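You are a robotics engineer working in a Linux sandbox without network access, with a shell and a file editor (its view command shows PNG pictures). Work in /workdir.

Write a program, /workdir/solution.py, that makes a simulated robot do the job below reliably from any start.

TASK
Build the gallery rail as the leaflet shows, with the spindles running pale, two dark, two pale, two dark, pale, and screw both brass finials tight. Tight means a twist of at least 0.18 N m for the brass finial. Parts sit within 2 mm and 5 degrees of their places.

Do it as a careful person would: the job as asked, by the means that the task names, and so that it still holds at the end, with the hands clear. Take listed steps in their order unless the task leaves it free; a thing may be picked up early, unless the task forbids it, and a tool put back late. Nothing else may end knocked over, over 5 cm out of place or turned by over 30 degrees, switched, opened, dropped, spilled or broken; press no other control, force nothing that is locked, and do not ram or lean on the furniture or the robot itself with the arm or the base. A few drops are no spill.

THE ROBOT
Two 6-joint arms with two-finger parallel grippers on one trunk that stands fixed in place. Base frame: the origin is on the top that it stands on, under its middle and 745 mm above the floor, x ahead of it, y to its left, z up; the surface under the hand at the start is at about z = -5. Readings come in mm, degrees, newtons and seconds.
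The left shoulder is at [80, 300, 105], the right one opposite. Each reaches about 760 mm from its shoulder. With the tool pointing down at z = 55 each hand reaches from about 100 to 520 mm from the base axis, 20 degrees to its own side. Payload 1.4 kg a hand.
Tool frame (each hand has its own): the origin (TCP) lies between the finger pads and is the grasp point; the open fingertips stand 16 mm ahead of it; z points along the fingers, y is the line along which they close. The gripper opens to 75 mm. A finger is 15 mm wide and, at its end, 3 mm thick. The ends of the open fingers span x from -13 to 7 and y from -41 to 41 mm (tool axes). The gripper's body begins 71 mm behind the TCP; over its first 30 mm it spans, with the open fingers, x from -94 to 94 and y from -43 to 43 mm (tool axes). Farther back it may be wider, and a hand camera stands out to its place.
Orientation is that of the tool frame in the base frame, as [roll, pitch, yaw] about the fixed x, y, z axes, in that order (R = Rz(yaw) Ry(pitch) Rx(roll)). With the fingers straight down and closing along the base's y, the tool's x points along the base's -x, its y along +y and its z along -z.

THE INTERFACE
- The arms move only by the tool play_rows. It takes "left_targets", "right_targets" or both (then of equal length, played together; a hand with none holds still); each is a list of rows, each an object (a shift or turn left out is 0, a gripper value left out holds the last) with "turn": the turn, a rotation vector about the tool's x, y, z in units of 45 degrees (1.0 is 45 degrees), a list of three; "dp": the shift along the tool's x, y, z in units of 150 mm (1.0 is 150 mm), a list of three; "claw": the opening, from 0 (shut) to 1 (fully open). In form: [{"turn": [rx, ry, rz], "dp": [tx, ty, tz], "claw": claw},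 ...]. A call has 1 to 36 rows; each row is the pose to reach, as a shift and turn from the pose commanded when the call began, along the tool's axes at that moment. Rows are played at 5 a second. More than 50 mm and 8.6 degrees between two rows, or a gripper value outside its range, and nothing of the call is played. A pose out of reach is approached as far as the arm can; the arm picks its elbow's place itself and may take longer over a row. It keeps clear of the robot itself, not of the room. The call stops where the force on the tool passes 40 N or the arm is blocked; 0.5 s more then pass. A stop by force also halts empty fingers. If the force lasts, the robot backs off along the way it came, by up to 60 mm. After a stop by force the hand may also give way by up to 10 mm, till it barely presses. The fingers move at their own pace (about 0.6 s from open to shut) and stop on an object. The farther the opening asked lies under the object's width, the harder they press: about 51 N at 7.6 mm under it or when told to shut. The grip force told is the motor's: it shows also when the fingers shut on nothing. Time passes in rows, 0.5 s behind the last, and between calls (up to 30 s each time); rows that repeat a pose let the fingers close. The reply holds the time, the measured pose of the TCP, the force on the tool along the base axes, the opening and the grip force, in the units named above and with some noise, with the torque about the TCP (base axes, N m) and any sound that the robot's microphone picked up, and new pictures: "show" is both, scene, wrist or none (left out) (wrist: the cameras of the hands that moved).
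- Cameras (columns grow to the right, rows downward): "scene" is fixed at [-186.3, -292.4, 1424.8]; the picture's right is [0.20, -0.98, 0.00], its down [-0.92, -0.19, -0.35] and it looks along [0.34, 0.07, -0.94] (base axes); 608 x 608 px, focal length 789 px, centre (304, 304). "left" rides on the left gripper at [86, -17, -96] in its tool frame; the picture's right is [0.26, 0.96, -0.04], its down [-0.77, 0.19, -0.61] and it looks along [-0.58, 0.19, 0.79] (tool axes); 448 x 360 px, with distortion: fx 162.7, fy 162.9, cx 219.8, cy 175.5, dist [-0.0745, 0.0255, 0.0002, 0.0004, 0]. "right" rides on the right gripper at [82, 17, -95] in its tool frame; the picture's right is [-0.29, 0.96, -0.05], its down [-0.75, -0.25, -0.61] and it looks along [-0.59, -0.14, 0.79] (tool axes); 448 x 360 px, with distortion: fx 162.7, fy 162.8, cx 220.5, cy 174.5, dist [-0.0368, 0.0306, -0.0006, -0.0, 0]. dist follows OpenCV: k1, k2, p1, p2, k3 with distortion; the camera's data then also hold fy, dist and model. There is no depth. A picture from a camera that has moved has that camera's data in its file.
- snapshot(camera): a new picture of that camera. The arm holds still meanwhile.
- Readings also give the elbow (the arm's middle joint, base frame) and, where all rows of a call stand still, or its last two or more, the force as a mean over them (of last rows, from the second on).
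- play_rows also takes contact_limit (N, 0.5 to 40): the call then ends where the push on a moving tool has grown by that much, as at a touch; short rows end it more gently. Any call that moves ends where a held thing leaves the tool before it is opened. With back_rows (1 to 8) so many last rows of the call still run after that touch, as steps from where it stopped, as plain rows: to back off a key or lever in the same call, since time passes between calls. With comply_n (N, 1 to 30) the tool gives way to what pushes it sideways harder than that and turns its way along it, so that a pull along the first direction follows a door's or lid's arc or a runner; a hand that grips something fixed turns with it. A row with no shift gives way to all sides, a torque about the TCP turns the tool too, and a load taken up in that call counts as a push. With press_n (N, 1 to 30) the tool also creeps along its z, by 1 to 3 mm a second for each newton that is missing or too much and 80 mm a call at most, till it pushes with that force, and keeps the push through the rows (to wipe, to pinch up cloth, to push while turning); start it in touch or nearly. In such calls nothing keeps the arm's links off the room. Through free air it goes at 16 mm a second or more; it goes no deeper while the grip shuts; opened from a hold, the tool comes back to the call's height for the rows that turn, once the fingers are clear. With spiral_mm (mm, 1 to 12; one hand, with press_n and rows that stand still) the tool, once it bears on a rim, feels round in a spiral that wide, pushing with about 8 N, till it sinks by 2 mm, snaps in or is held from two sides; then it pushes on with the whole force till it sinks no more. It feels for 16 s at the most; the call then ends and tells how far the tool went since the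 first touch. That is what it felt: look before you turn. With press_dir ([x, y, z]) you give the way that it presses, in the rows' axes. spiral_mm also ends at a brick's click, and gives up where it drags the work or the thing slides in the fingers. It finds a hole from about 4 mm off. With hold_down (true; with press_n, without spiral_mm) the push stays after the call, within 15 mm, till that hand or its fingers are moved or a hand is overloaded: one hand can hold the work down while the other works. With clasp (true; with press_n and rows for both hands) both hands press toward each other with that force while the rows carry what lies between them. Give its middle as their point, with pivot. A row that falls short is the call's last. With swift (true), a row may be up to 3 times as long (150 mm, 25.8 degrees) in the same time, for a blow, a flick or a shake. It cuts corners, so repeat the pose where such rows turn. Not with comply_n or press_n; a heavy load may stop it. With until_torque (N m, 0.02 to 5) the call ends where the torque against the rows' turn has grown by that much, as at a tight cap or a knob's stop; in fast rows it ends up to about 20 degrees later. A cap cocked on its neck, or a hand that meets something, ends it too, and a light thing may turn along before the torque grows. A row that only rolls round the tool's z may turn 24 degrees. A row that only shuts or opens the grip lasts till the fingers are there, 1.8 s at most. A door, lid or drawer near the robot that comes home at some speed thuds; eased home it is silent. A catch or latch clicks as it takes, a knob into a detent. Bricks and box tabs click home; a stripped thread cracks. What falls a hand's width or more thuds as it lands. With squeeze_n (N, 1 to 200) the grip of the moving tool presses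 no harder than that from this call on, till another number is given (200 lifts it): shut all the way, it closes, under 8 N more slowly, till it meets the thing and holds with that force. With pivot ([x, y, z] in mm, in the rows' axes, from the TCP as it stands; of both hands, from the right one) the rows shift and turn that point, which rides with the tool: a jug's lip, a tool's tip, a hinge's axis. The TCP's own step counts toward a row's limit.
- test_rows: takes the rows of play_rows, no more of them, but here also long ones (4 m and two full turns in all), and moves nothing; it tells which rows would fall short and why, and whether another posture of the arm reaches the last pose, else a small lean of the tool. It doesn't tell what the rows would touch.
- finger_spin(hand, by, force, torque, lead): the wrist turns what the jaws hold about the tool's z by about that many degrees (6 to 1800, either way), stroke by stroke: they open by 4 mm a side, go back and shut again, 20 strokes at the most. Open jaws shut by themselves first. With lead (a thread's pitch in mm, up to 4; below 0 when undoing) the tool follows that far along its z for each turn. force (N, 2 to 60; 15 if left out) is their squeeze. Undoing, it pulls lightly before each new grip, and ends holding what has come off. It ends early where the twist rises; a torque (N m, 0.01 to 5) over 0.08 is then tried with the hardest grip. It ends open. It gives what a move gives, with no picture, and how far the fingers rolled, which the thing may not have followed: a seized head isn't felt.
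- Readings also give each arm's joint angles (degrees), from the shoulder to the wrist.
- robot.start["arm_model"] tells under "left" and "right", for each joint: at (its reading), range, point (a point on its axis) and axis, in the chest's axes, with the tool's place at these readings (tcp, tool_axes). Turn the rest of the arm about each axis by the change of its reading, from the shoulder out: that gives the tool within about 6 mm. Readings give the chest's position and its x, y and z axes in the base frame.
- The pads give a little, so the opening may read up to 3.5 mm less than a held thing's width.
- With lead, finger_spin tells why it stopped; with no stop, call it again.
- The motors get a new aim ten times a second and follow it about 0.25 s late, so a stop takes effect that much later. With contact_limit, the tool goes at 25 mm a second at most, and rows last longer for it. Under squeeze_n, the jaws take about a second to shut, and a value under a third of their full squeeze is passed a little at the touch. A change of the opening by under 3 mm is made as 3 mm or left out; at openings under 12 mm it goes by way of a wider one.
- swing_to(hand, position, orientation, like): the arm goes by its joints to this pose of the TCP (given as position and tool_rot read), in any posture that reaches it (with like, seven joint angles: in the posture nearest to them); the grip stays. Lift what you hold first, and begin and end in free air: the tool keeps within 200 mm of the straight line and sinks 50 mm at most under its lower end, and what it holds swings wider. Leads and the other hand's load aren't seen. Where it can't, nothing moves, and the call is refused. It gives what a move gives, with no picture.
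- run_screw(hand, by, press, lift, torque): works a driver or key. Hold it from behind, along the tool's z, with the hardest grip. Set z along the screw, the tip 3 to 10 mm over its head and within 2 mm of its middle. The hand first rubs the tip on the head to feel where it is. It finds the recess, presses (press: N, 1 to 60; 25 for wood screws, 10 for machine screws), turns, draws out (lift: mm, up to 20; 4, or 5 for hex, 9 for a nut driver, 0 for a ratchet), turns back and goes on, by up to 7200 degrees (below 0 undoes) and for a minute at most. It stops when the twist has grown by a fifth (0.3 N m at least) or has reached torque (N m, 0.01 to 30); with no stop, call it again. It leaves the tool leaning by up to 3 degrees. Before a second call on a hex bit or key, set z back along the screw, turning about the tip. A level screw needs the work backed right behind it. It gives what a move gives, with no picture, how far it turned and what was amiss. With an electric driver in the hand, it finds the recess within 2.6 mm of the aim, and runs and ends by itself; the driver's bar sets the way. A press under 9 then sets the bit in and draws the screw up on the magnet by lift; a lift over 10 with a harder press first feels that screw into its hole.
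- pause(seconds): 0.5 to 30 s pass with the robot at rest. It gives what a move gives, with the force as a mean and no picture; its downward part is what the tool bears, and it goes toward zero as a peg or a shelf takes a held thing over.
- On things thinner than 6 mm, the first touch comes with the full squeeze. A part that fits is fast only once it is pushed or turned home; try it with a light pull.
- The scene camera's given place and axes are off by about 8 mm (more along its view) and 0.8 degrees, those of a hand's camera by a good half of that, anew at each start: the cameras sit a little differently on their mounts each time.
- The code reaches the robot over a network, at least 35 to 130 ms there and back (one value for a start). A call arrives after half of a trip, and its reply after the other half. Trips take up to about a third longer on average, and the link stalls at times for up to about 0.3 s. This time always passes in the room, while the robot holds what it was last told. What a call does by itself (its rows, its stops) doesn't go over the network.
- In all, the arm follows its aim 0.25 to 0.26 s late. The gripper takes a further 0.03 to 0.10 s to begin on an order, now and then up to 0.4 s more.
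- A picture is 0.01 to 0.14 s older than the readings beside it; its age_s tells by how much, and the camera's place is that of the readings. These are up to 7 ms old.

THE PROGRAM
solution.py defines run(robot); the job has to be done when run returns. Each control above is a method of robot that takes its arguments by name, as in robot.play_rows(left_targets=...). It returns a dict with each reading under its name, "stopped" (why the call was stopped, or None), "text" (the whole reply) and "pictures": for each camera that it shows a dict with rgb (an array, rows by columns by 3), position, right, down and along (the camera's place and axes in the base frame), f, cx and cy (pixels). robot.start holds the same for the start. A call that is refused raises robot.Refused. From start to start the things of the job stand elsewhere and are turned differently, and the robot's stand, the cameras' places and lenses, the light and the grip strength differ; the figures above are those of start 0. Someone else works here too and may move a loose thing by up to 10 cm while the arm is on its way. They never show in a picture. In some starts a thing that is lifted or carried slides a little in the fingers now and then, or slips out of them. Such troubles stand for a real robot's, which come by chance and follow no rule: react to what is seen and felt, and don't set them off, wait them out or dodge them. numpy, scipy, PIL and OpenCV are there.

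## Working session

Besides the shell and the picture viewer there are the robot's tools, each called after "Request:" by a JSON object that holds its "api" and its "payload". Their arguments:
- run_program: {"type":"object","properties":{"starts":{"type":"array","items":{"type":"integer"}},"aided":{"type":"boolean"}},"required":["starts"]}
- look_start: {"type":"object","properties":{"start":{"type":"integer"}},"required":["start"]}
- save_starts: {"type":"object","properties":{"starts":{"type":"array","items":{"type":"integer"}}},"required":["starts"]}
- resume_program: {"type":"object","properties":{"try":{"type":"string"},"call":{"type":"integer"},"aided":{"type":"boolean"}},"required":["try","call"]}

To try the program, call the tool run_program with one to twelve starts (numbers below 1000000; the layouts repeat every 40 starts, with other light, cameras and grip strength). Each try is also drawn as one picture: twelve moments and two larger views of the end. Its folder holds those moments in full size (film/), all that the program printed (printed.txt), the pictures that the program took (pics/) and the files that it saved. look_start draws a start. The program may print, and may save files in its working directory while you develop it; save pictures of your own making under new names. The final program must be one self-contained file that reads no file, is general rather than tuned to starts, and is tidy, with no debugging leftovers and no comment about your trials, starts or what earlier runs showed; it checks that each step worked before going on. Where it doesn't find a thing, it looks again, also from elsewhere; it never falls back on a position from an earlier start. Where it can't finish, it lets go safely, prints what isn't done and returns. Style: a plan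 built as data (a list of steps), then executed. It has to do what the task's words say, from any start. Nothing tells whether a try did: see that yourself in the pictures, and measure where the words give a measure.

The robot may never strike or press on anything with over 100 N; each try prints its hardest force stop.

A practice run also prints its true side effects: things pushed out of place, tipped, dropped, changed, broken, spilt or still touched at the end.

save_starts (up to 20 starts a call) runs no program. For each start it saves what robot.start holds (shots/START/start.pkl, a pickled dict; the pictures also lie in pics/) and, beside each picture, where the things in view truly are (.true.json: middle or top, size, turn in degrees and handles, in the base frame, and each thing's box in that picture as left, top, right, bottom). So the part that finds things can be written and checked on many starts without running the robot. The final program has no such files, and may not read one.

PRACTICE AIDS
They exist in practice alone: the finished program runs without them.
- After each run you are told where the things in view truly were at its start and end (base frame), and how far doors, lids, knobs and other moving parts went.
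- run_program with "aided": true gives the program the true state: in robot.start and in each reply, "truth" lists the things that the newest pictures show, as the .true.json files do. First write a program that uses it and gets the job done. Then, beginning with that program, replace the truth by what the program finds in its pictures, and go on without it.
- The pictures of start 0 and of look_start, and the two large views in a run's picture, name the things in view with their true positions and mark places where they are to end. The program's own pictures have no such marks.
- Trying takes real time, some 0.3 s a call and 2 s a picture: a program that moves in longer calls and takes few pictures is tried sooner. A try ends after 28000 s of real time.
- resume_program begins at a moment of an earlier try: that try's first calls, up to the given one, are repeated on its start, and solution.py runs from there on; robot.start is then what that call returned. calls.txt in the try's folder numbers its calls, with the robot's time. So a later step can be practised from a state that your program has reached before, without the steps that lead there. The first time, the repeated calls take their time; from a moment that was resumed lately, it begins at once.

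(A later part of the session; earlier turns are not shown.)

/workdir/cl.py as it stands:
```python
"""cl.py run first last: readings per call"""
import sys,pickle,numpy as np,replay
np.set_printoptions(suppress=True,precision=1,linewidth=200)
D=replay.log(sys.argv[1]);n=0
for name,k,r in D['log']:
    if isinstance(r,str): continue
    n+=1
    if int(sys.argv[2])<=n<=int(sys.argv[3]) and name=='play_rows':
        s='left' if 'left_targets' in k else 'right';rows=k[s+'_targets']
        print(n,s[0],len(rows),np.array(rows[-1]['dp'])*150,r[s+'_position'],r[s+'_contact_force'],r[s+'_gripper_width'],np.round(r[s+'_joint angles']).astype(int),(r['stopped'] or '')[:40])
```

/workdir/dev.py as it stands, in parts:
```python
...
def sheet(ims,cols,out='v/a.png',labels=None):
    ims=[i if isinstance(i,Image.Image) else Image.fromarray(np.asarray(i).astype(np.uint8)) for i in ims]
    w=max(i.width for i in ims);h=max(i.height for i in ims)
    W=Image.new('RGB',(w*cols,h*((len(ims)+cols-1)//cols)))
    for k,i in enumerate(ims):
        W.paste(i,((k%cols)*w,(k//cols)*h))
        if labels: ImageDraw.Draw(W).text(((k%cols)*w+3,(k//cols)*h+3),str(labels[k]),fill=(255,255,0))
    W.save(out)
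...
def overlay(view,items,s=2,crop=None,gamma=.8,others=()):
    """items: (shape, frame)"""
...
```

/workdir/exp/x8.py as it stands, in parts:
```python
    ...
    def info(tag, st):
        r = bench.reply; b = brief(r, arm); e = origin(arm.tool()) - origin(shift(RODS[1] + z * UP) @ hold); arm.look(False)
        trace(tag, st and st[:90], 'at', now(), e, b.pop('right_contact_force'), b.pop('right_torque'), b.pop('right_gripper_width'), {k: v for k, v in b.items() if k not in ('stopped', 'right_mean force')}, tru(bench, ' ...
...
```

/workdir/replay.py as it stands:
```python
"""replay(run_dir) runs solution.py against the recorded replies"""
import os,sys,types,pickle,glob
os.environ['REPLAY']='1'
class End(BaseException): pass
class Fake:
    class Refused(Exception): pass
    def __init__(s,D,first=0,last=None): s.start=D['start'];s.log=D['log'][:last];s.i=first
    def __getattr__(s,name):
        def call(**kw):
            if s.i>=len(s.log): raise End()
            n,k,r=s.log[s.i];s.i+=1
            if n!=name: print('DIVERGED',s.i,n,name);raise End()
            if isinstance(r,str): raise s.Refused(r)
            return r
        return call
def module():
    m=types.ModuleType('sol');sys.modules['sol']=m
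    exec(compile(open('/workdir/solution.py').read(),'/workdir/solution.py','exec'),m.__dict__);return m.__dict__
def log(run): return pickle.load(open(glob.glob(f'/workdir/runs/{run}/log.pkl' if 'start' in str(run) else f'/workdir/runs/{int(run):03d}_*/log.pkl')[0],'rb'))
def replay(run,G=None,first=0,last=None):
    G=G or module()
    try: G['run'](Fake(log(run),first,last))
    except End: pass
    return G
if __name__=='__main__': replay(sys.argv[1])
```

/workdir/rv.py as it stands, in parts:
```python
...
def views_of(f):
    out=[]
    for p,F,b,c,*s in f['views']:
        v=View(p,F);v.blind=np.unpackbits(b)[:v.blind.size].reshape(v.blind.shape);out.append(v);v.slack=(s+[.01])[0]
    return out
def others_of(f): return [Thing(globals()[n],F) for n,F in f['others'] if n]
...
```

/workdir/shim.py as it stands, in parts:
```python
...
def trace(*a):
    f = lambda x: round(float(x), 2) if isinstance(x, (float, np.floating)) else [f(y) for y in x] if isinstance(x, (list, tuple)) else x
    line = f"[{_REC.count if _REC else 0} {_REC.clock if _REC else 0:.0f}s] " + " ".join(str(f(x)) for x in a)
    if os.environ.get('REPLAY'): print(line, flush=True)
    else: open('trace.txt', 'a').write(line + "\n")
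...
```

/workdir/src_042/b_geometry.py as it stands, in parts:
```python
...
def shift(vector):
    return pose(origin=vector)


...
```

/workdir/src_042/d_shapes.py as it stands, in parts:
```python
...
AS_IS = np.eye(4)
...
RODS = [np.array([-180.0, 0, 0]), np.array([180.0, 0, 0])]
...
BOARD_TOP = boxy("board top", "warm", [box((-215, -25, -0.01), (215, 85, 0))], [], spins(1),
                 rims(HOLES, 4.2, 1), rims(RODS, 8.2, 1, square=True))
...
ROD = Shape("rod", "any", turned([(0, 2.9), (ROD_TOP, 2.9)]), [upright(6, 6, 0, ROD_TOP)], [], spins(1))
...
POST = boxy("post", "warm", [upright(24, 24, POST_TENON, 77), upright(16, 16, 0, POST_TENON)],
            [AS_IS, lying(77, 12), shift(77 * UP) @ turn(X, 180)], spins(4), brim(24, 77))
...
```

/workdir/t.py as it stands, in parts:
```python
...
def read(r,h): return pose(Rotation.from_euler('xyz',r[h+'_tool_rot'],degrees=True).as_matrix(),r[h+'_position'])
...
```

```bash
cd /workdir && NOT="t board|   \?" ./tr 044_start59 118 165 "." 120 | grep -v steadied; ./tr 044_start59 166 300 "stray|cand|found|hunted|improv|STATE" 110
```

```text
118 sight post 59 0.83 [0.01 -0.2 -0.2 3.0 -2.2 1.2]
120 sight post 125 0.82 [0.62 -0.3 -0.6 -0.0 -0.0 0.4]
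124 gripped 23.4 [0.08 0.27 0.3 0.5 0.1 0.3] T[-13.8 18.2 -2.5]0
128 watch 262 [-190.35 -33.98 47.8] [-17.5 -109.7 130.7]
130 afresh 56 0.52 -> 76 0.58 [1.7 0.2 -3.0 12. 2.2 0.2]
130 in hand [1, 0] 76 0.58 [1.74 0. -3.0 0.0 2.9 0.0] T[-12.1 21.2 0.3]1
133 afresh 69 0.56 -> 59 0.53 [-0.3 -0.0 2.2 -7.9 0.9 -2.7]
133 in hand [1, 0] 69 0.56 [-0.09 -0.7 -1.9 -0.3 1.5 -0.3] T[-13. 19.7 0.5]3
133 aim 1.82 [0.82 1.4 -0.0]
136 afresh 69 0.55 -> 82 0.69 [-1.8 0.5 -0.9 -1.9 -0.3 -2.9]
136 in hand [1, 0] 69 0.55 [0.41 0.4 -3.5 1.2 1.8 -1.6] T[-13.5 22.4 -0.5]2
136 aim 5.45 [-1.35 -0.5 1.1]
139 afresh 62 0.5 -> 73 0.62 [-1.23 -0.5 -0.0 -2.5 -0.1 -2.8]
139 in hand [1, 0] 62 0.5 [-0.2 -0.37 -3.25 0.7 1.0 -1.5] T[-13.2 21.9 -1.]2
139 aim 0.9 [0.49 0.22 0.1]
142 afresh 76 0.62 -> 56 0.51 [0.4 0.6 1.9 -7.7 1.4 -2.6]
142 in hand [1, 0] 76 0.62 [-0.16 -0.2 -1.2 -0.2 1.4 -0.8] T[-12.5 21. 0.]2
142 aim 2.34 [0.13 0.3 -1.8]
145 afresh 62 0.53 -> 73 0.65 [-2.4 0.5 -1.5 -2.1 -0.5 -6.0]
145 in hand [1, 0] 62 0.53 [-1.22 0.2 -2.7 0.3 0.4 -0.3] T[-13.6 21.6 0.3]2
145 PECK 0 -16.99 [0.8, 0.3, -0.5]
149 afresh 43 0.43 -> 54 0.55 [2.5 5.1 1.2 -3.4 2.1 -1.7]
149 in hand [1, 0] 43 0.43 [2.36 1.0 -0.2 -1.1 2.5 0.7] T[-14.1 16.5 3.8]16
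149 aim 13.91 [1.61 -0.0 -0.0]
152 afresh 46 0.46 -> 58 0.59 [1.7 8.7 -0.1 -2.9 2.7 -1.7]
152 in hand [1, 0] 46 0.46 [2.35 -0.5 -1.1 -1.5 2.5 0.9] T[-12.6 13.7 4.6]15
152 aim 17.17 [3.55 -3.4 -2.8]
155 afresh 50 0.52 -> 49 0.54 [0.2 13.3 -0.2 -12.4 0.9 1.4]
155 in hand [1, 0] 50 0.52 [2.45 0.7 -1.7 -2.8 2.8 -0.0] T[-13.3 13.7 3.4]14
155 aim 16.74 [2.81 -1.1 0.6]
158 afresh 42 0.53 -> 49 0.51 [3.2 4.0 2.1 -2.6 2.0 -3.1]
158 in hand [1, 0] 42 0.53 [2.08 1.5 0.2 -0.9 2.2 2.3] T[-12.9 13.7 6.9]13
158 PRESS 12 11.04 [-0.4, 1.0, 0.5]
161 afresh 34 0.46 -> 57 0.61 [4.1 3.9 2.7 -3.9 2.1 -6.2]
161 in hand [1, 0] 34 0.46 [2.66 0.4 -0.0 -0.8 2.4 1.3] T[-12.7 14.3 5.8]12
161 PRESS 12 11.29 [0.2, 0.2, 0.9]
165 seated? post 41 0.34 0.47 -12.7 11.2 T[-13.9 65.5 -10.1]90
165 STATE TROUBLE the post does not show where it was put 315
170 candidate post 0.95 [378.72 -328.8 -2.3]
174 candidate post 0.99 [444.23 -300.1 -2.4]
178 candidate post 0.0 [215.22 -370.8 -2.49]
178 candidate post 0.0 [235.17 -387.71 -2.4]
194 candidate post 2.04 [381.08 -320.4 -2.4]
198 candidate post 0.54 [822.25 -201.2 -2.5]
202 candidate post 1.01 [252.95 689.9 -2.5]
207 candidate post 1.12 [155.9 702.8 -2.53]
214 stray 0.34 [182.33 58.0 12.] 0.0 T[-16.1 7.5 -0.5]90
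216 stray 0.36 [182.27 57.9 12.] 0.0 T[-16.1 7.5 -0.5]90
216 hunted post [1.27 43.79 -20.5] T[-16.1 7.5 -0.5]90
216 improvised post right -2.93
224 STATE TROUBLE the fingers did not close squarely on the post 368
228 candidate post 0.0 [287.75 -346.6 -2.44]
228 candidate post 0.0 [324.09 -460.87 -2.4]
228 candidate post 0.0 [311.26 -364.94 -2.4]
228 candidate post 0.0 [345.98 -296.87 -2.4]
244 candidate post 0.59 [823.62 -222.6 -2.5]
246 candidate post 0.56 [-42.45 69.6 -2.4]
250 candidate post 1.01 [259.33 690.6 -2.4]
255 candidate post 0.63 [-77.02 199.6 -2.4]
261 stray 0.35 [124.26 31.0 12.] 0.0 T[-14.2 4.8 -0.4]90
263 stray 0.35 [124.25 30.9 12.] 0.0 T[-14.3 4.9 -0.6]90
263 hunted post [-58.02 -27.02 0.] T[-14.3 4.9 -0.6]90
263 improvised post right 4.45
284 candidate post 2.0 [156.94 9.36 -2.4]
288 found post [157.18 11.36 9.5] 0.0 T[-2.4 -8.3 -0.6]90
288 hunted post [-0.39 1.24 0.6] T[-2.4 -8.3 -0.6]90
```

```bash
cd /workdir && cat rv2.py; python cl.py 044_start62 553 563
```

```text
"""rv2.py run shape scale half calls...: all views of the last fit of that shape at each call"""
from rv import *
A=sys.argv;F=replay.log(A[1])['fits'];ims=[];lab=[]
for c in map(int,A[5:]):
    f=[f for f in F if f['call']<=c and f['shape']==A[2]][-1];sh=globals()[f['shape']];P=f['frame']@f['stance']
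    for v in views_of(f):
        ims.append(overlay(v,[(sh,P),(BOARD_TOP,AS_IS)],float(A[3]),(place(P,[sh.middle])[0],int(A[4])) if int(A[4]) else None,others=others_of(f)));lab.append(f"{c} {f['matched']} {f['share']:.2f}")
sheet(ims,min(int(1500//ims[0].width),len(ims)),labels=lab)
553 r 3 [0. 0. 0.] [264.0, -29.2, 134.8] [0.3, 1.3, 2.4] 24.8 [  60    6    0   96   72   90 -110] 
554 r 31 [4.5 4.2 0.3] [269.7, -36.6, 133.6] [-0.3, -0.7, 1.4] 24.8 [ 44   6   0  97  72  90 109] 
555 r 3 [0. 0. 0.] [269.6, -34.0, 133.8] [0.1, 0.1, 0.9] 41.9 [ 44   6   0  97  72  90 109] 
556 r 31 [ 5.8 -1.2  0.4] [265.1, -26.0, 134.2] [-1.3, -1.6, -1.5] 41.9 [  60    6    0   97   71   89 -110] 
557 r 3 [0. 0. 0.] [263.5, -29.2, 134.4] [0.2, -1.6, 0.3] 24.7 [  60    6    0   96   72   89 -110] 
558 r 31 [4.8 4.1 0.4] [265.3, -29.0, 136.3] [1.7, 2.7, 4.2] 24.6 [ 60   8   0  94  72  89 -97] stopped in row 3 (right hand): the force
559 r 3 [0. 0. 0.] [265.1, -29.0, 135.6] [1.0, 0.4, 0.3] 41.6 [ 60   8   0  94  73  89 -97] 
560 r 2 [0.5 0.4 2.5] [264.8, -29.1, 130.4] [0.2, 2.0, 0.7] 41.6 [  59    7    0   97   72   89 -111] 
561 r 3 [0. 0. 0.] [264.8, -29.4, 130.4] [-0.1, 1.3, 0.9] 25.0 [  60    6    0   97   72   89 -110] 
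562 r 31 [ 4.   4.  -0.8] [265.3, -29.6, 130.1] [-1.0, -0.4, 0.1] 24.8 [  59    6    0   97   72   89 -108] stopped in row 2 (right hand): the torqu
563 r 3 [0. 0. 0.] [264.6, -28.9, 130.0] [-0.4, -0.9, -0.2] 41.9 [  60    6    0   97   72   89 -110] 
```

```bash
cd /workdir && python rv2.py 044_start59 POST 2.2 80 130 142 145 149 2>&1 | tail -3
```

```text
(no output)
```

View /workdir/v/a.png

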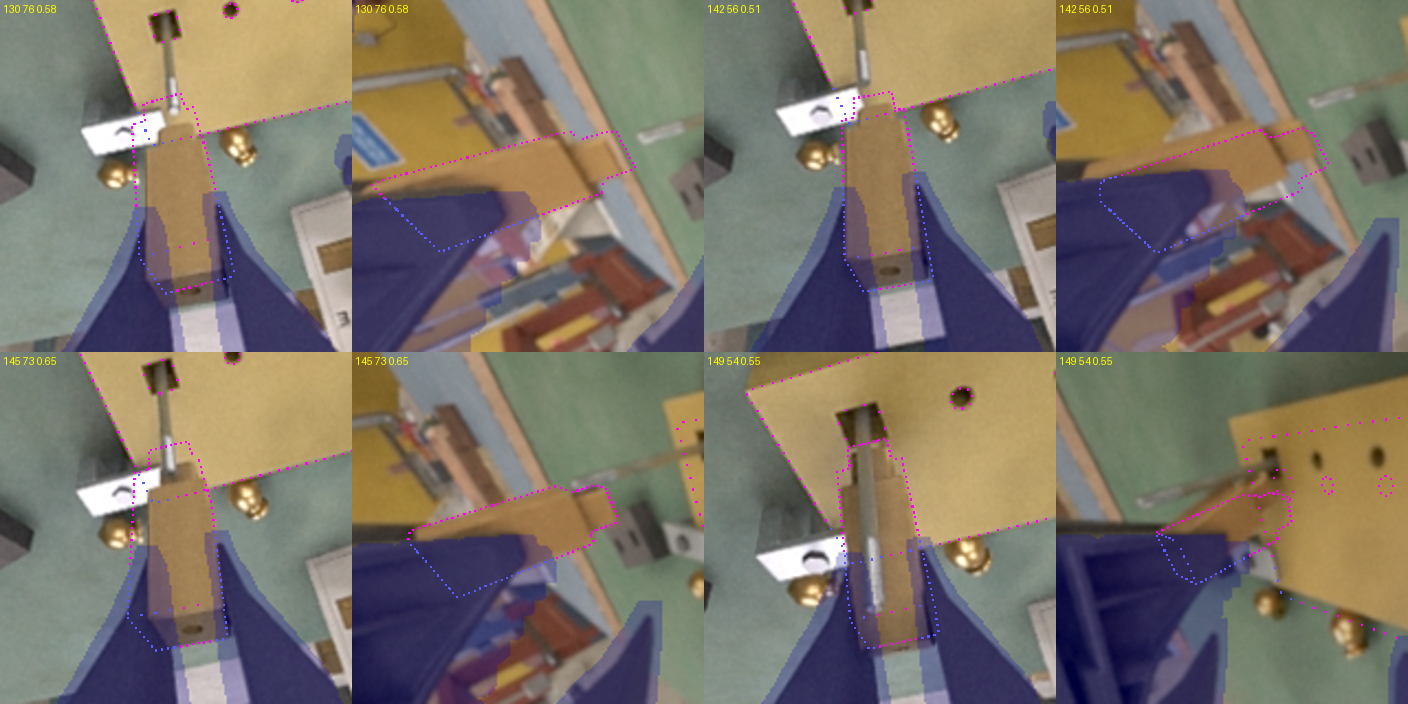

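```bash
cd /workdir && NOT="xxx" ./tr 044_start59 127 149 "left board|steadied left" 120; python cl.py 044_start59 126 129;  NOT="xxx" ./tr 044_start59 0 60 "agreement|calibration" 120; cat src/f_calibration.py; for d in runs/04[2-5]_*; do echo -n "$(basename $d) $(grep -c 'in hand \[., 1\]' $d/trace.txt)/$(grep -c 'in hand \[., 0\]' $d/trace.txt)/$(grep -c 'in hand \[0' $d/trace.txt); "; done
```

```text
130 steadied left 0.0 rod 7 0.12 [-0.38 0.9 -0.8]
133 steadied left 0.0 rod 10 0.18 [-0.25 0.0 -0.8]
136 left board 21 0.15 [0.18 -0.2 -0.2 1.8 -0.9 2.5] 11.43
136 steadied left 0.0 rod 8 0.15 [-0.13 0.7 -0.]
139 steadied left 0.0 rod 7 0.13 [-0.1 0.53 -0.0]
142 steadied left 0.0 rod 10 0.19 [-0.08 1.2 0.5]
145 steadied left 0.0 rod 5 0.14 [-0.49 0.2 -1.7]
149 steadied left 0.0 rod 11 0.33 [0.13 0.5 0.8]
126 r 6 [  19.8  175.6 -118.6] [346.8, -305.9, 186.1] [-0.2, -1.7, -0.2] 23.4 [-1 -1  0 91 73 90 -2] 
127 r 1 [ 2.7  0.7 -1.1] [344.9, -305.7, 187.7] [1.2, 0.2, 0.5] 23.4 [-1 -2  0 92 73 90 -2] 
128 l 23 [ 596.6 -473.8    6.8] [392.0, -177.8, 106.4] [-2.1, 2.0, -1.0] 75.0 [43 59  0 35 53 52 36] 
29 agreement 0.98
43 agreement 1.0
43 calibration [338.63 -136.11 24.0 -91.6] [6, 6]

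# ----------------------------------------------------------------------------- what the readings miss

# An arm's errors: joint offsets, sag per N m, and steps of the camera on its mount and of the arm on its foot.
OFFSETS, SAG, MOUNT, FOOT = slice(0, 6), slice(6, 10), slice(10, 16), slice(16, 22)
USUAL_ERRORS = np.array([0] * 6 + [0.03, 0.07, 0.3, 0.8] + [0] * 12)
ERROR_SPREAD = np.array([1.2, 0.7, 0.9, 2, 2, 3] + [0.02, 0.05, 0.1, 0.25] + [0.5] * 3 + [4] * 3 + [0.3, 1, 0.1, 2, 2.5, 1.5])
JOINT_PLAY = np.array([0.14, 0.06, 0.06, 0.08, 0.08, 0.1])
BOARD_SPREAD = np.array([15.0, 15, 5, 3])
TABLE_HEIGHT = -5.0


def true_joints(side, joints, errors):
    return joints + errors[..., OFFSETS] + (errors[..., SAG] * gravity_torques(side, joints)) @ np.eye(6)[1:5]


def footing(side, errors):
    """How the whole arm stands off its drawing, in the base frame."""
    return nudged(shift(shoulder(side)), errors[..., FOOT]) @ shift(-shoulder(side))


@dataclass
class Sighting:
    """The board as a hand's camera saw it."""
    side: int
    joints: np.ndarray
    board: np.ndarray
    information: np.ndarray


class Calibration:
    """Finds the board's place and each arm's errors from all sightings of the board."""

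    def __init__(self, mounts):
        self.mounts = mounts
        self.values = np.concatenate([(0, 0, BOARD_THICKNESS + TABLE_HEIGHT, 0), USUAL_ERRORS, USUAL_ERRORS])
        self.expected = self.values.copy()
        self.spread = np.concatenate([BOARD_SPREAD, ERROR_SPREAD, ERROR_SPREAD])
        self.covariance = np.diag(self.spread ** 2)
        self.sightings = []
        self.proven = set()         # the sides whose sightings agree with one another

    @staticmethod
    def columns(side):
        """Where the board's place and this arm's errors stand among the values."""
        return np.concatenate([np.arange(4), 4 + np.arange(len(ERROR_SPREAD)) + len(ERROR_SPREAD) * (side < 0)])

    def errors(self, side):
        return self.values[self.columns(side)[4:]]

    def board(self):
        return flat(self.values[:4])

    def expect_board(self, spot):
        self.values[:4] = self.expected[:4] = spot

    def knows(self, arm):
        return arm is not None and arm.side in self.proven

    def mount(self, side):
        return nudged(self.mounts[side], self.errors(side)[MOUNT])

    def predict(self, side, joints):
        """The board in the camera's frame at each of these readings, and its step for each value."""
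        values = self.values[self.columns(side)]
        values = values + np.vstack([0 * values, 0.01 * np.eye(len(values))])[:, None]
        errors = values[..., 4:]
        tools = footing(side, errors) @ tool_pose(side, true_joints(side, joints, errors))
        boards = inverse(tools @ nudged(self.mounts[side], errors[..., MOUNT])) @ flat(values[..., :4])
        return boards[0], np.moveaxis(difference(boards[0], boards[1:]), 0, -1) / 0.01

    @staticmethod
    def play(slopes):
        """The covariance of the board's step that the joints' play makes."""
        return slopes[..., 4:10] * JOINT_PLAY ** 2 @ np.swapaxes(slopes[..., 4:10], -1, -2)

    def doubt(self, side, joints):
        """The covariance of the board's step from where a picture at these readings should show it."""
        slopes, columns = self.predict(side, joints[None])[1][0], self.columns(side)
        return slopes @ self.covariance[np.ix_(columns, columns)] @ slopes.T + self.play(slopes)

    def weigh(self, side, sightings):
        boards, slopes = self.predict(side, np.array([sighting.joints for sighting in sightings]))
        misses = difference(boards, np.array([sighting.board for sighting in sightings]))
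        information = np.array([sighting.information for sighting in sightings])
        return misses, slopes, information @ np.linalg.inv(np.eye(6) + self.play(slopes) @ information)

    def solve(self, rounds):
        for _ in range(rounds):
            information, pull = np.diag(self.spread ** -2), (self.expected - self.values) / self.spread ** 2
            for side in {sighting.side for sighting in self.sightings}:
                misses, slopes, weights = self.weigh(side, [each for each in self.sightings if each.side == side])
                surprise = np.einsum("ni,nij,nj->n", misses, weights, misses)
                weights = weights / (1 + surprise / (20 + 3 * np.median(surprise)))[:, None, None]
                columns = self.columns(side)
                information[np.ix_(columns, columns)] += np.einsum("nia,nij,njb->ab", slopes, weights, slopes)
                pull[columns] += np.einsum("nia,nij,nj->a", slopes, weights, misses)
            self.covariance = np.linalg.inv(information)
            self.values = self.values + self.covariance @ pull

    def add(self, sighting):
        """Takes a sighting in; gives the joints' play that explains what is left of it."""
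        self.sightings = [each for each in self.sightings
                          if each.side != sighting.side or norm(each.joints - sighting.joints) > 2] + [sighting]
        self.solve(1 if sighting.side in self.proven else 3)
        miss, slopes, weights = (each[0] for each in self.weigh(sighting.side, [sighting]))
        return JOINT_PLAY ** 2 * (slopes[:, 4:10].T @ weights @ miss)

    def rest_on(self, sightings):
        self.sightings = sightings
        self.solve(3)
042_start40 21/0/0; 042_start41 27/0/17; 042_start44 25/4/3; 042_start45 30/8/6; 042_start71 33/0/45; 042_start77 21/9/23; 043_start46 0/0/0; 043_start50 46/1/21; 043_start52 19/11/0; 043_start53 40/1/0; 043_start55 28/0/0; 043_start58 23/0/3; 044_start46 39/5/6; 044_start53 25/1/3; 044_start59 21/11/0; 044_start62 33/5/8; 044_start63 20/0/1; 044_start64 40/5/1; 045_start65 27/3/1; 045_start66 26/3/5; 045_start67 27/9/2; 045_start68 26/11/15; 045_start70 0/0/0; 045_start73 22/32/0; 
```

```bash
cd /workdir && cat src/e_views.py
```

```text
# ----------------------------------------------------------------------------- pictures

WOODEN = [shape.name for shape in (SPINDLE, POST, RAIL)]
TINTS, FINE_TINTS = (np.array([[1, 0, 0.06], [-1, yellow, 0.06], [0, -yellow, 0.06]], np.float32) for yellow in (0.3, 0.7))
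SHADES = np.array([[0.33, 1.5, 0], [0.33, -1.5, 1], [0.33, 0, -1]], np.float32)
GAMMA, EDGE_NOISE, EDGE_BIAS, FAINT_EDGE = 2.2, 0.45, 0.25, 0.02
NEAREST = 12.0


def ramp(image, low, high):
    """From -1 at the low value to 1 at the high one."""
    return np.clip(2 * (image - low) / (high - low) - 1, -1, 1)


def excess(one, other):
    """By what share one colour channel outweighs another."""
    return (one - other) / (np.abs(one + other) + 20)


def camera_pose(picture):
    left, _, right = np.linalg.svd(np.column_stack([picture[axis] for axis in ("right", "down", "along")]))
    return pose(left @ right, picture["position"])


class View:
    """A picture without lens distortion, its camera's pose, and where the robot fills it."""

    def __init__(self, picture, frame, arm=None, joints=None):
        self.frame, self.arm, self.joints = frame, arm, joints
        self.anchored = 0.0         # how much of the board's outline fits, if its pose was set by the board
        self.slack = 0.01           # by how many pixels it may disagree with other views
        self.focal = picture["f"]
        self.centre = np.array([picture["cx"], picture["cy"]])
        height, width = picture["rgb"].shape[:2]
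        self.size = np.array([width, height])
        lens, plain = (np.array([[self.focal, 0, self.centre[0]], [0, fy, self.centre[1]], [0, 0, 1]])
                       for fy in (picture.get("fy", self.focal), self.focal))
        columns, rows = cv2.initUndistortRectifyMap(lens, np.array(picture.get("dist", np.zeros(5)), float), None,
                                                    plain, (width, height), cv2.CV_32FC1)
        self.image = cv2.remap(np.ascontiguousarray(picture["rgb"], np.uint8), columns, rows, cv2.INTER_CUBIC)
        self.blind = ((columns < 2) | (rows < 2) | (columns > width - 3) | (rows > height - 3)).astype(np.uint8)
        self.blind[[0, 1, -2, -1]] = self.blind[:, [0, 1, -2, -1]] = 1

    @property
    def eye(self):
        return origin(self.frame)

    @property
    def rgb(self):
        return self.image.astype(np.float32)

    @lru_cache(maxsize=6)
    def light(self, brass):
        """The amounts of red, green and blue light or, to bring out brass, only how yellow it is."""
        if brass:
            return excess(self.rgb[..., 1:2], self.rgb[..., 2:]) * np.float32([9, 0, 0])
        return 55 * (self.rgb / 120) ** GAMMA

    def local(self, points):
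        return (points - self.eye) @ self.frame[:3, :3]

    def flatten(self, local):
        """Pixels of points in the camera's frame; far outside the picture for those behind it."""
        depth = local[..., 2:]
        return np.where(depth > 1, local[..., :2] / np.maximum(depth, 1) * self.focal + self.centre, -1e4)

    def project(self, points):
        return self.flatten(self.local(points))

    def look_up(self, image, pixels):
        cells = np.clip(pixels + 0.5, 0, self.size - 1).astype(int)
        return image[cells[..., 1], cells[..., 0]]

    def hull(self, corners):
        """The corners of a convex piece that outline it, in order and in the camera's frame."""
        local = self.local(corners)
        ahead, behind = local[local[:, 2] >= NEAREST], local[local[:, 2] < NEAREST]
        if len(ahead) and len(behind):
            share = (ahead[:, None, 2:] - NEAREST) / (ahead[:, None, 2:] - behind[:, 2:])
            ahead = np.vstack([ahead, *(ahead[:, None] + share * (behind - ahead[:, None]))])
        if len(ahead) < 3:
            return None
        return ahead[cv2.convexHull(self.flatten(ahead).astype(np.float32), returnPoints=False)[:, 0]]

    def mask(self, pieces, balls=(), margin=2):
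        """The pixels that convex pieces and balls fill."""
        image = np.zeros(self.blind.shape, np.uint8)
        for hull in map(self.hull, pieces):
            if hull is not None:
                cv2.fillConvexPoly(image, np.round(self.flatten(hull)).astype(np.int32), 1)
        for ball in balls:
            way = unit(ball[:3] - self.eye)
            side = unit(np.cross(way, (0.6, 0.1, 0.8)))
            hull = self.hull(ball[:3] + ball[3] * 1.05 * circle(12)[:, :2] @ (side, np.cross(way, side)))
            if hull is not None:
                cv2.fillConvexPoly(image, np.round(self.flatten(hull)).astype(np.int32), 1)
        return cv2.dilate(image, np.ones((2 * margin + 1,) * 2, np.uint8))

    def colour_map(self, colour, known=()):
        """1 where the picture has that colour, -1 where it has not, 0 on the robot and on known things."""
        red, green, blue = np.moveaxis(cv2.GaussianBlur(self.rgb, (0, 0), 0.7), -1, 0)
        redness, yellowness = excess(red, green), excess(green, blue)
        table = (self.blind == 0) & (redness <= np.percentile(redness[self.blind == 0], 25))
        redness, yellowness = redness - np.median(redness[table]), yellowness - np.median(yellowness[table])
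        brightness = green / np.median(green[table])
        image = ramp(redness, 0.03, 0.07)
        if colour == "warm":
            image = np.minimum(image, ramp(redness + yellowness / 2, 0.08, 0.16))
        elif colour == "dark":
            image = np.minimum(image, ramp(brightness, 1.0, 0.8))
        elif colour == "bright":
            image = np.minimum(image, ramp(brightness, 0.7, 1.0))
        pieces = [place(thing.frame, piece) for thing in known for piece in thing.shape.pieces]
        return image * (1 - (self.blind | self.mask(pieces, margin=3)))

    def edge_map(self, known):
        """For each pixel, the doubled direction across a sharp edge that no known thing explains; up to 1 long."""
        down, right = np.gradient(np.log(cv2.GaussianBlur(self.rgb, (0, 0), 0.8) + 10) @ SHADES, axis=(0, 1))
        ways = np.stack([(right ** 2 - down ** 2).sum(-1), (2 * right * down).sum(-1)], -1)
        shadows = ndimage.minimum_filter(norm(cv2.GaussianBlur(ways, (0, 0), 1.2)), 7)
        levels = norm(ways) + ndimage.maximum_filter(norm(ways) / 2 + 6 * shadows, 5) + FAINT_EDGE ** 2
        explained = self.mask([place(thing.frame, piece) for thing in known for piece in thing.shape.busy_parts()])
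        return np.float32(1.5 * ways * ((1 - (self.blind | explained)) / levels)[..., None])

    def hole_map(self):
        """1 on small dark spots within brighter wood, fading over a few pixels around them."""
        red = cv2.GaussianBlur(self.rgb[..., 0], (0, 0), 0.7)
        around = cv2.morphologyEx(red, cv2.MORPH_CLOSE, np.ones((11, 11)))
        wood = cv2.blur(self.colour_map("warm"), (13, 13)) > 0.5
        spots = wood & (red < 0.8 * around) & (red == ndimage.minimum_filter(red, 7))
        return 1 / (1 + (ndimage.distance_transform_edt(~spots) / 4) ** 2) * (1 - self.blind)

    def hidden(self, points, things):
        """Which points lie outside the picture, on the robot, or behind one of the things."""
        hidden = self.look_up(self.blind, self.project(points)) > 0
        for thing in things:
            for part in thing.boxes():
                hidden |= part.entry(self.eye, points - self.eye, margin=2.0) < 0.98
        return hidden

    def presence(self, image, shape, frames):
        """1 where the colour map shows the shape at a pose and stops at its outline, -1 where not; less from afar."""
        between = inverse(self.frame) @ frames
        probes = self.look_up(image, self.flatten(place(between, shape.inside)))
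        inside = probes.sum(-1) / np.maximum(np.abs(probes).sum(-1), 0.4 * len(shape.inside))
        likely = inside > 0
        eyes = origin(inverse(between[likely]))[:, None]
        clear = np.isinf(shape.bounds.entry(eyes, shape.around - eyes, margin=1.0))
        probes = self.look_up(image, self.flatten(place(between[likely], shape.around))) * clear
        inside[likely] *= np.maximum(-probes, 0).sum(-1) / np.maximum(np.abs(probes).sum(-1), 0.15 * len(shape.around))
        return inside * np.minimum(np.median(shape.size) * self.focal / norm(origin(between)) / 12, 1) ** 2

    def likeness(self, image, shape, frames):
        """What share of the shape's edges the edge map shows at each pose."""
        points, ways, *faces = shape.creases
        between = inverse(self.frame) @ frames
        one, other = (origin(inverse(between)) @ face.T > (points * face).sum(-1) for face in faces)
        shown = (one != other) | one & (angle_between(*faces) > 80)
        pixels, ahead = (self.flatten(place(between, each)[shown]) for each in (points, points + ways))
        (right, down), (plus, cross) = unit(ahead - pixels).T, self.look_up(image, pixels).T
        agreement = np.minimum(plus * (down ** 2 - right ** 2) - 2 * cross * right * down, 1)
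        totals, counts = (np.bincount(np.nonzero(shown)[0], each, len(frames))
                          for each in (agreement, 1 - self.look_up(self.blind, pixels) / 2))
        return totals / np.maximum(counts, 1)

    def coverage(self, image, shape, expected):
        """A score for poses near the expected one: how much of the colour the shape's box covers there."""
        core = self.mask([place(expected, shape.bounds.corners())]) * (1 - self.blind)
        pixels = np.argwhere(ndimage.maximum_filter(core, 71) * (image != 0))[:, ::-1]
        sample = pixels[RANDOM.permutation(len(pixels))[:2000]]
        rays = np.column_stack([sample - self.centre, np.full(len(sample), self.focal)])
        values = self.look_up(image, sample) * len(pixels) / max(len(sample), 1) / max(core.sum(), 500)

        def score(frames):
            cameras = inverse(frames) @ self.frame
            ways = rays @ np.swapaxes(cameras[:, :3, :3], 1, 2)
            return np.isfinite(shape.bounds.entry(origin(cameras)[:, None], ways)) @ values

        return score

    def outline(self, shape, frame):
        """Points of the shape, in its own frame, where the picture should show an edge, and the ways out."""
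        hulls = [hull for hull in (self.hull(place(frame, piece)) for piece in shape.pieces) if hull is not None]
        points, normals, borders = [np.zeros((0, 3))], [np.zeros((0, 2))], []
        for hull in hulls:
            pixels = self.flatten(hull)
            outward = unit((np.roll(pixels, -1, 0) - pixels)[:, ::-1] * (1, -1))
            borders.append((outward, (outward * pixels).sum(-1)))
            lengths = np.append(0, np.cumsum(norm(np.roll(hull, -1, 0) - hull)))
            stations = np.linspace(0, lengths[-1], 200 + int(lengths[-1]), endpoint=False)
            rim = np.column_stack([np.interp(stations, lengths[:-1], column, period=lengths[-1]) for column in hull.T])
            walked = np.cumsum(norm(np.diff(np.clip(self.flatten(rim), 0, self.size), axis=0)))
            chosen = np.flatnonzero(np.diff(walked // (2 + walked[-1] / 300), prepend=0))
            points.append(rim[chosen])
            normals.append(outward[np.searchsorted(lengths, stations[chosen], "right") - 1])
        points, normals = np.vstack(points), np.vstack(normals)
        beside = self.flatten(points) + 1.5 * normals
        for outward, reach in borders:
            free = (beside @ outward.T - reach).max(-1) > 0.7
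            points, normals, beside = points[free], normals[free], beside[free]
        return place(inverse(frame) @ self.frame, points), normals

    def rims(self, shape, frame):
        """The shape's marks that face the camera, as points in its own frame and ways out in the picture."""
        points, ways, faces = shape.marks
        facing = (unit(origin(inverse(frame) @ self.frame) - points) * faces).sum(-1) > 0.25
        points, ways, faces = points[facing], ways[facing], faces[facing]
        here, along, out = (self.project(place(frame, points + step)) for step in (0, np.cross(ways, faces), ways))
        normals = unit((along - here)[:, ::-1] * (1, -1))
        return points, normals * np.sign((normals * (out - here)).sum(-1))[:, None]

    def edges(self, shape, pixels, normals, reach):
        """How far along each normal the colour leaves that of the inside, and whether it clearly does.

        A wooden part may look much like the board, so its tints are reckoned against its own colour.
        """
        offsets = np.arange(-reach - 2, reach + 2.1, 0.5)
        spots = (pixels[:, None] + offsets[:, None] * normals[:, None]).astype(np.float32)
        light, wooden = self.light(shape is FINIAL), shape.name in WOODEN
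        own = 9 * X if shape is FINIAL else np.median(self.look_up(light, pixels - min(reach, 3) * normals), 0)
        tints = FINE_TINTS * (own.mean() + 10) / (own[:, None] + 10) if wooden else TINTS
        profile, own = cv2.remap(light, spots[..., 0], spots[..., 1], cv2.INTER_LINEAR) @ tints, own @ tints
        slope = ndimage.gaussian_filter1d(profile, 1.4, axis=1, order=1)
        strength = norm(slope)
        peak = (strength >= np.roll(strength, 1, 1)) & (strength > np.roll(strength, -1, 1))
        leaving = ((np.roll(profile, -3 * wooden, 1) - own) * slope).sum(-1) > 0
        merit = strength * peak * leaving * np.exp(-(offsets / reach) ** 2)
        merit[:, np.abs(offsets) > reach] = 0
        rows, best = np.arange(len(pixels)), np.clip(merit.argmax(1), 1, len(offsets) - 2)
        before, at, after = (strength[rows, best + step] for step in (-1, 0, 1))
        between = np.clip((before - after) / np.minimum(before - 2 * at + after, -1e-6) / 2, -1, 1)
        return offsets[best] + between / 2, (merit[rows, best] > 0) & (at > 0.15 + 0.05 * profile[..., 2].max(1))


@dataclass
class Fit:
    frame: np.ndarray
    information: np.ndarray     # what the pictures alone tell about a step of the frame
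    in_sight: float             # how many points of the outline should show
    matched: int                # how many of them lie on an edge

    @property
    def share(self):
        return self.matched / max(self.in_sight, 1)


def looseness(turns, shifts):
    """The information of a guess that may be off by these angles and lengths along its own axes."""
    return np.diag(np.concatenate([np.broadcast_to(turns, 3), np.broadcast_to(shifts, 3)]) ** -2.0)


def steadfast(way):
    """The information that a guess is right along this direction."""
    step = np.append(np.zeros(3), unit(way))
    return 10 * np.outer(step, step)


def compare(view, shape, frame, stance, others, reach, skew):
    """How far the clear edges are off the outline, how steps and the view's skew move it, and its points in sight.

    The rail may hardly stand out against the board, so an edge that is missing there counts for less.
    """
    points, normals = view.outline(shape, frame @ stance)
    if shape.marks and reach <= 3:
        points, normals = map(np.vstack, zip((points, normals), view.rims(shape, frame @ stance)))
    visible = ~view.hidden(place(frame @ stance, points), others)
    if not visible.any():
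        return np.zeros(0), np.zeros((0, 6)), np.zeros((0, 3)), 0
    points, normals = place(stance, points[visible]), normals[visible]
    moved = view.project(place(nudged(frame, np.vstack([np.zeros(6), np.eye(6) * 0.01])), points))
    offsets, clear = view.edges(shape, moved[0] + skew[:2] + skew[2] * normals, normals, reach)
    slopes = ((moved[1:] - moved[0]) * normals).sum(-1).T / 0.01
    faint = ~clear & np.isfinite(BOARD.bounds.entry(view.eye, place(frame, points) - view.eye)) & (shape is RAIL)
    return offsets[clear], slopes[clear], np.column_stack([normals, np.ones(len(points))])[clear], len(points) - 0.6 * faint.sum()


def fit(views, shape, guess, prior, others, reaches=(4, 3, 2, 2), stance=AS_IS, start=np.zeros(6)):
    """The frame near the guess in which the shape, standing in that stance, lies on the views' edges.

    Each view has a skew of its own: a shift within its slack, and a widening of all outlines.
    """
    frame, skews = nudged(guess, start), np.zeros((len(views), 3))
    prior = block_diag(prior, *(np.diag(np.array([view.slack, view.slack, EDGE_BIAS]) ** -2) for view in views))
    for reach in reaches:
        misses, slopes, skewing, counts = zip(*(compare(view, shape, frame, stance, others, reach, skew)
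                                                for view, skew in zip(views, skews)))
        rows, misses = np.hstack([np.vstack(slopes), block_diag(*skewing)]), np.concatenate(misses)
        step, pull = np.zeros(len(prior)), prior @ np.append(difference(frame, guess), -skews)
        for scale in (reach, reach / 2, reach / 4, reach / 4):
            weights = 1 / (1 + ((misses - rows @ step) / scale) ** 2) / (EDGE_NOISE * reach / 2) ** 2
            covariance = np.linalg.inv(rows.T * weights @ rows + prior)
            step = covariance @ (rows.T * weights @ misses + pull)
        frame, skews = nudged(frame, step[:6]), skews + step[6:].reshape(-1, 3)
        skews[:, 2] = np.clip(skews[:, 2], -2 * EDGE_BIAS, 2 * EDGE_BIAS)
    matched = int((np.abs(misses - rows @ step) < 1).sum())
    return Fit(frame, np.linalg.inv(covariance[:6, :6]) - prior[:6, :6], sum(counts), matched)


def best_fit(views, shape, guess, prior, others, stance=AS_IS, starts=20):
    """The best of several fits that start all over the guess's leeway, and then all along its widest axis."""
    def merit(result):
        step = difference(guess, result.frame)
        return result.matched * (3 - 1 / max(result.share, 0.1)) - step @ prior @ step

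    def best_step(steps):
        fits = (fit(views, shape, guess, prior, others, (4, 3, 3, 2), stance, step) for step in steps)
        return difference(guess, max(fits, key=merit).frame)

    spread = np.linalg.inv(prior)
    step = best_step(RANDOM.multivariate_normal(np.zeros(6), spread, starts) * np.linspace(0, 1.4, starts)[:, None])
    widest = 3 + np.diag(spread)[3:].argmax()
    count = int(0.7 * np.sqrt(spread[widest, widest]))
    step = best_step(step + 4 * np.arange(-count, count + 1)[:, None] * np.eye(6)[widest])
    return fit(views, shape, guess, prior, others, (3, 2, 2), stance, step)
```

```bash
cd /workdir && cat > t43.py <<'E'
import glob,re,collections
C=collections.Counter();bad=[]
for d in sorted(glob.glob('runs/04[2-5]_*')):
    L=open(d+'/trace.txt').read().splitlines();shape=None
    for i,l in enumerate(L):
        if ' route ' in l: shape=l.split()[3];arm=l.split()[5]
        if ' watch ' in l:
            other='left' if arm=='right' else 'right';anch=None;ok=False;info=[]
            for m in L[i+1:i+14]:
                if 'in hand' in m: hand=m.split(']')[2].split()[:2];break
                w=m.split()
                if w[2]=='steadied' and w[3]==other:
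                    anch=float(w[4])>0;ok|=int(w[6])>7 and float(w[7])>0.6;info.append(' '.join(w[5:]))
            anch='1]' in m.split('in hand')[1][:8]
            C[shape,anch,ok]+=1
            if not anch: bad.append(f"{d[5:]} {l.split()[0]} {shape} {ok} {info} {hand}")
print(C)
for b in bad: print(re.sub(' +',' ',b)[:150])
E
python t43.py
```

```text
Counter({('post', True, True): 35, ('finial', True, True): 25, ('rail', True, True): 20, ('finial', False, True): 11, ('finial', True, False): 9, ('post', True, False): 8, ('spindle', True, False): 5, ('finial', False, False): 3, ('rail', False, True): 3, ('post', False, False): 2, ('spindle', False, False): 1, ('post', False, True): 1})
042_start41 [527 finial True ['post 18 0.72 [0.15 0.52 0.22]', 'rod 2 0.67 [0.11 0.47 0.19]'] ['23', '1.0']
042_start44 [495 finial True ['post 12 0.71 [-0.22 -0.21 -0.56]', 'rod 7 1.0 [-0.94 -0.02 -2.99]'] ['18', '0.95']
042_start45 [508 finial True ['post 15 0.83 [ 0.08 -0.18 0.49]', 'rod 4 0.67 [ 0.11 0.26 -0.07]'] ['32', '0.91']
042_start71 [624 finial False ['post 0 0.0 [0. 0. 0.]', 'rod 7 1.0 [-0.88 -1.42 -2.83]'] ['14', '0.93']
042_start77 [399 rail True ['post 53 0.65 [ 0.47 -0.71 -0.68]', 'rod 17 1.0 [ 0.4 -0.71 -0.65]'] ['156', '0.84']
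042_start77 [499 finial True ['post 10 0.77 [-0.52 -2.38 0.31]', 'rod 4 0.57 [-1.31 -2.17 -2.36]'] ['8', '0.62']
043_start52 [444 finial True ['post 17 0.85 [ 0.31 -0.41 1.12]', 'rod 7 0.78 [0.25 0.04 0.38]'] ['39', '0.93']
043_start58 [464 finial False ['post 7 0.58 [ 0.77 -2.23 0.96]', 'rod 0 0.0 [0. 0. 0.]'] ['19', '0.76']
044_start46 [378 spindle False [] ['69', '0.96']
044_start46 [518 finial True ['post 26 0.87 [ 0.72 -0.68 2.24]', 'rod 7 0.78 [ 0.72 -0.65 2.15]'] ['12', '1.0']
044_start53 [458 finial False ['post 7 1.0 [ 0.12 -0.24 0.47]', 'rod 6 0.67 [0.01 0.14 0. ]'] ['14', '0.82']
044_start59 [128 post False ['rod 7 0.12 [-0.38 0.95 -0.82]'] ['76', '0.58']
044_start62 [495 finial True ['post 9 1.0 [-0.14 -0.52 -0.25]', 'rod 6 1.0 [-0.47 -0.53 -1.36]'] ['11', '0.92']
044_start64 [536 finial True ['post 15 0.94 [-0.27 -2.06 3.05]', 'rod 4 0.44 [-0.23 -2.01 3.04]'] ['22', '0.92']
045_start65 [481 finial True ['post 15 1.0 [ 0.23 0.67 -0.29]', 'rod 3 0.5 [ 0.09 0.89 -0.94]'] ['34', '1.0']
045_start66 [448 finial True ['post 16 1.0 [0.3 0.39 0.92]', 'rod 5 0.45 [0.3 0.28 1. ]'] ['23', '0.66']
045_start67 [430 finial True ['post 11 0.85 [ 0.47 -1.06 0.55]', 'rod 5 0.83 [ 0.44 -0.99 0.51]'] ['24', '0.63']
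045_start68 [347 rail True ['post 54 0.83 [0.51 0.56 0.24]', 'rod 16 0.94 [0.52 0.56 0.25]'] ['181', '0.93']
045_start73 [85 post True ['rod 53 0.87 [-2.78 0.49 -1.28]'] ['91', '0.67']
045_start73 [124 post False ['rod 26 0.38 [ 0.64 -0.65 -0.03]'] ['74', '0.62']
045_start73 [429 rail True ['post 41 0.85 [0.26 1.1 1.09]', 'rod 10 1.0 [0.3 1.1 1.09]'] ['190', '0.93']
```

```bash
cd /workdir && cat > t44.py <<'E'
from rv import *
ims=[];lab=[]
for run,c in (('044_start59',130),('045_start73',87),('045_start73',126)):
    F=replay.log(run)['fits']
    f=[f for f in F if f['call']<=c and f['shape']=='POST' and len(views_of(f))>1][-1];sh=POST;P=f['frame']@f['stance']
    v=views_of(f)[1]
    ims.append(overlay(v,[(sh,P),(BOARD_TOP,AS_IS)]+[(ROD,shift(r)) for r in RODS],1.15,None,others=others_of(f)));lab.append(f"{run} {c}")
sheet(ims,3,labels=lab)
E
python t44.py; python cl.py 045_start73 85 85;python cl.py 045_start73 124 124; NOT=xx ./tr 045_start73 85 130 "left board" | head -5
```

```text
85 l 35 [ 426.1 -235.9   34.5] [226.3, 64.9, 102.0] [-0.8, -2.3, 1.1] 75.0 [ 87 -18   0 153   9 138 -90] 
124 l 7 [ 14.4  -1.3 -37.7] [205.7, 84.5, 131.8] [-0.6, -1.5, 1.0] 75.0 [ 81 -47   0 156  16 117 -65] 
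87 left board 182 0.99 [0.09 -0.3 -0. -0.3 5.1 2.7] 104.08
90 left board 181 0.99 [0.09 -0.3 -0.0 -0.3 5.0 2.7] 104.43
93 left board 182 0.99 [0.08 -0.4 -0.0 -0.3 5.0 2.7] 105.91
96 left board 182 0.99 [0.07 -0.4 -0.0 -0.3 5.0 2.7] 105.94
99 left board 181 1.0 [0.08 -0.39 -0. -0.3 5.0 2.7] 104.35
```

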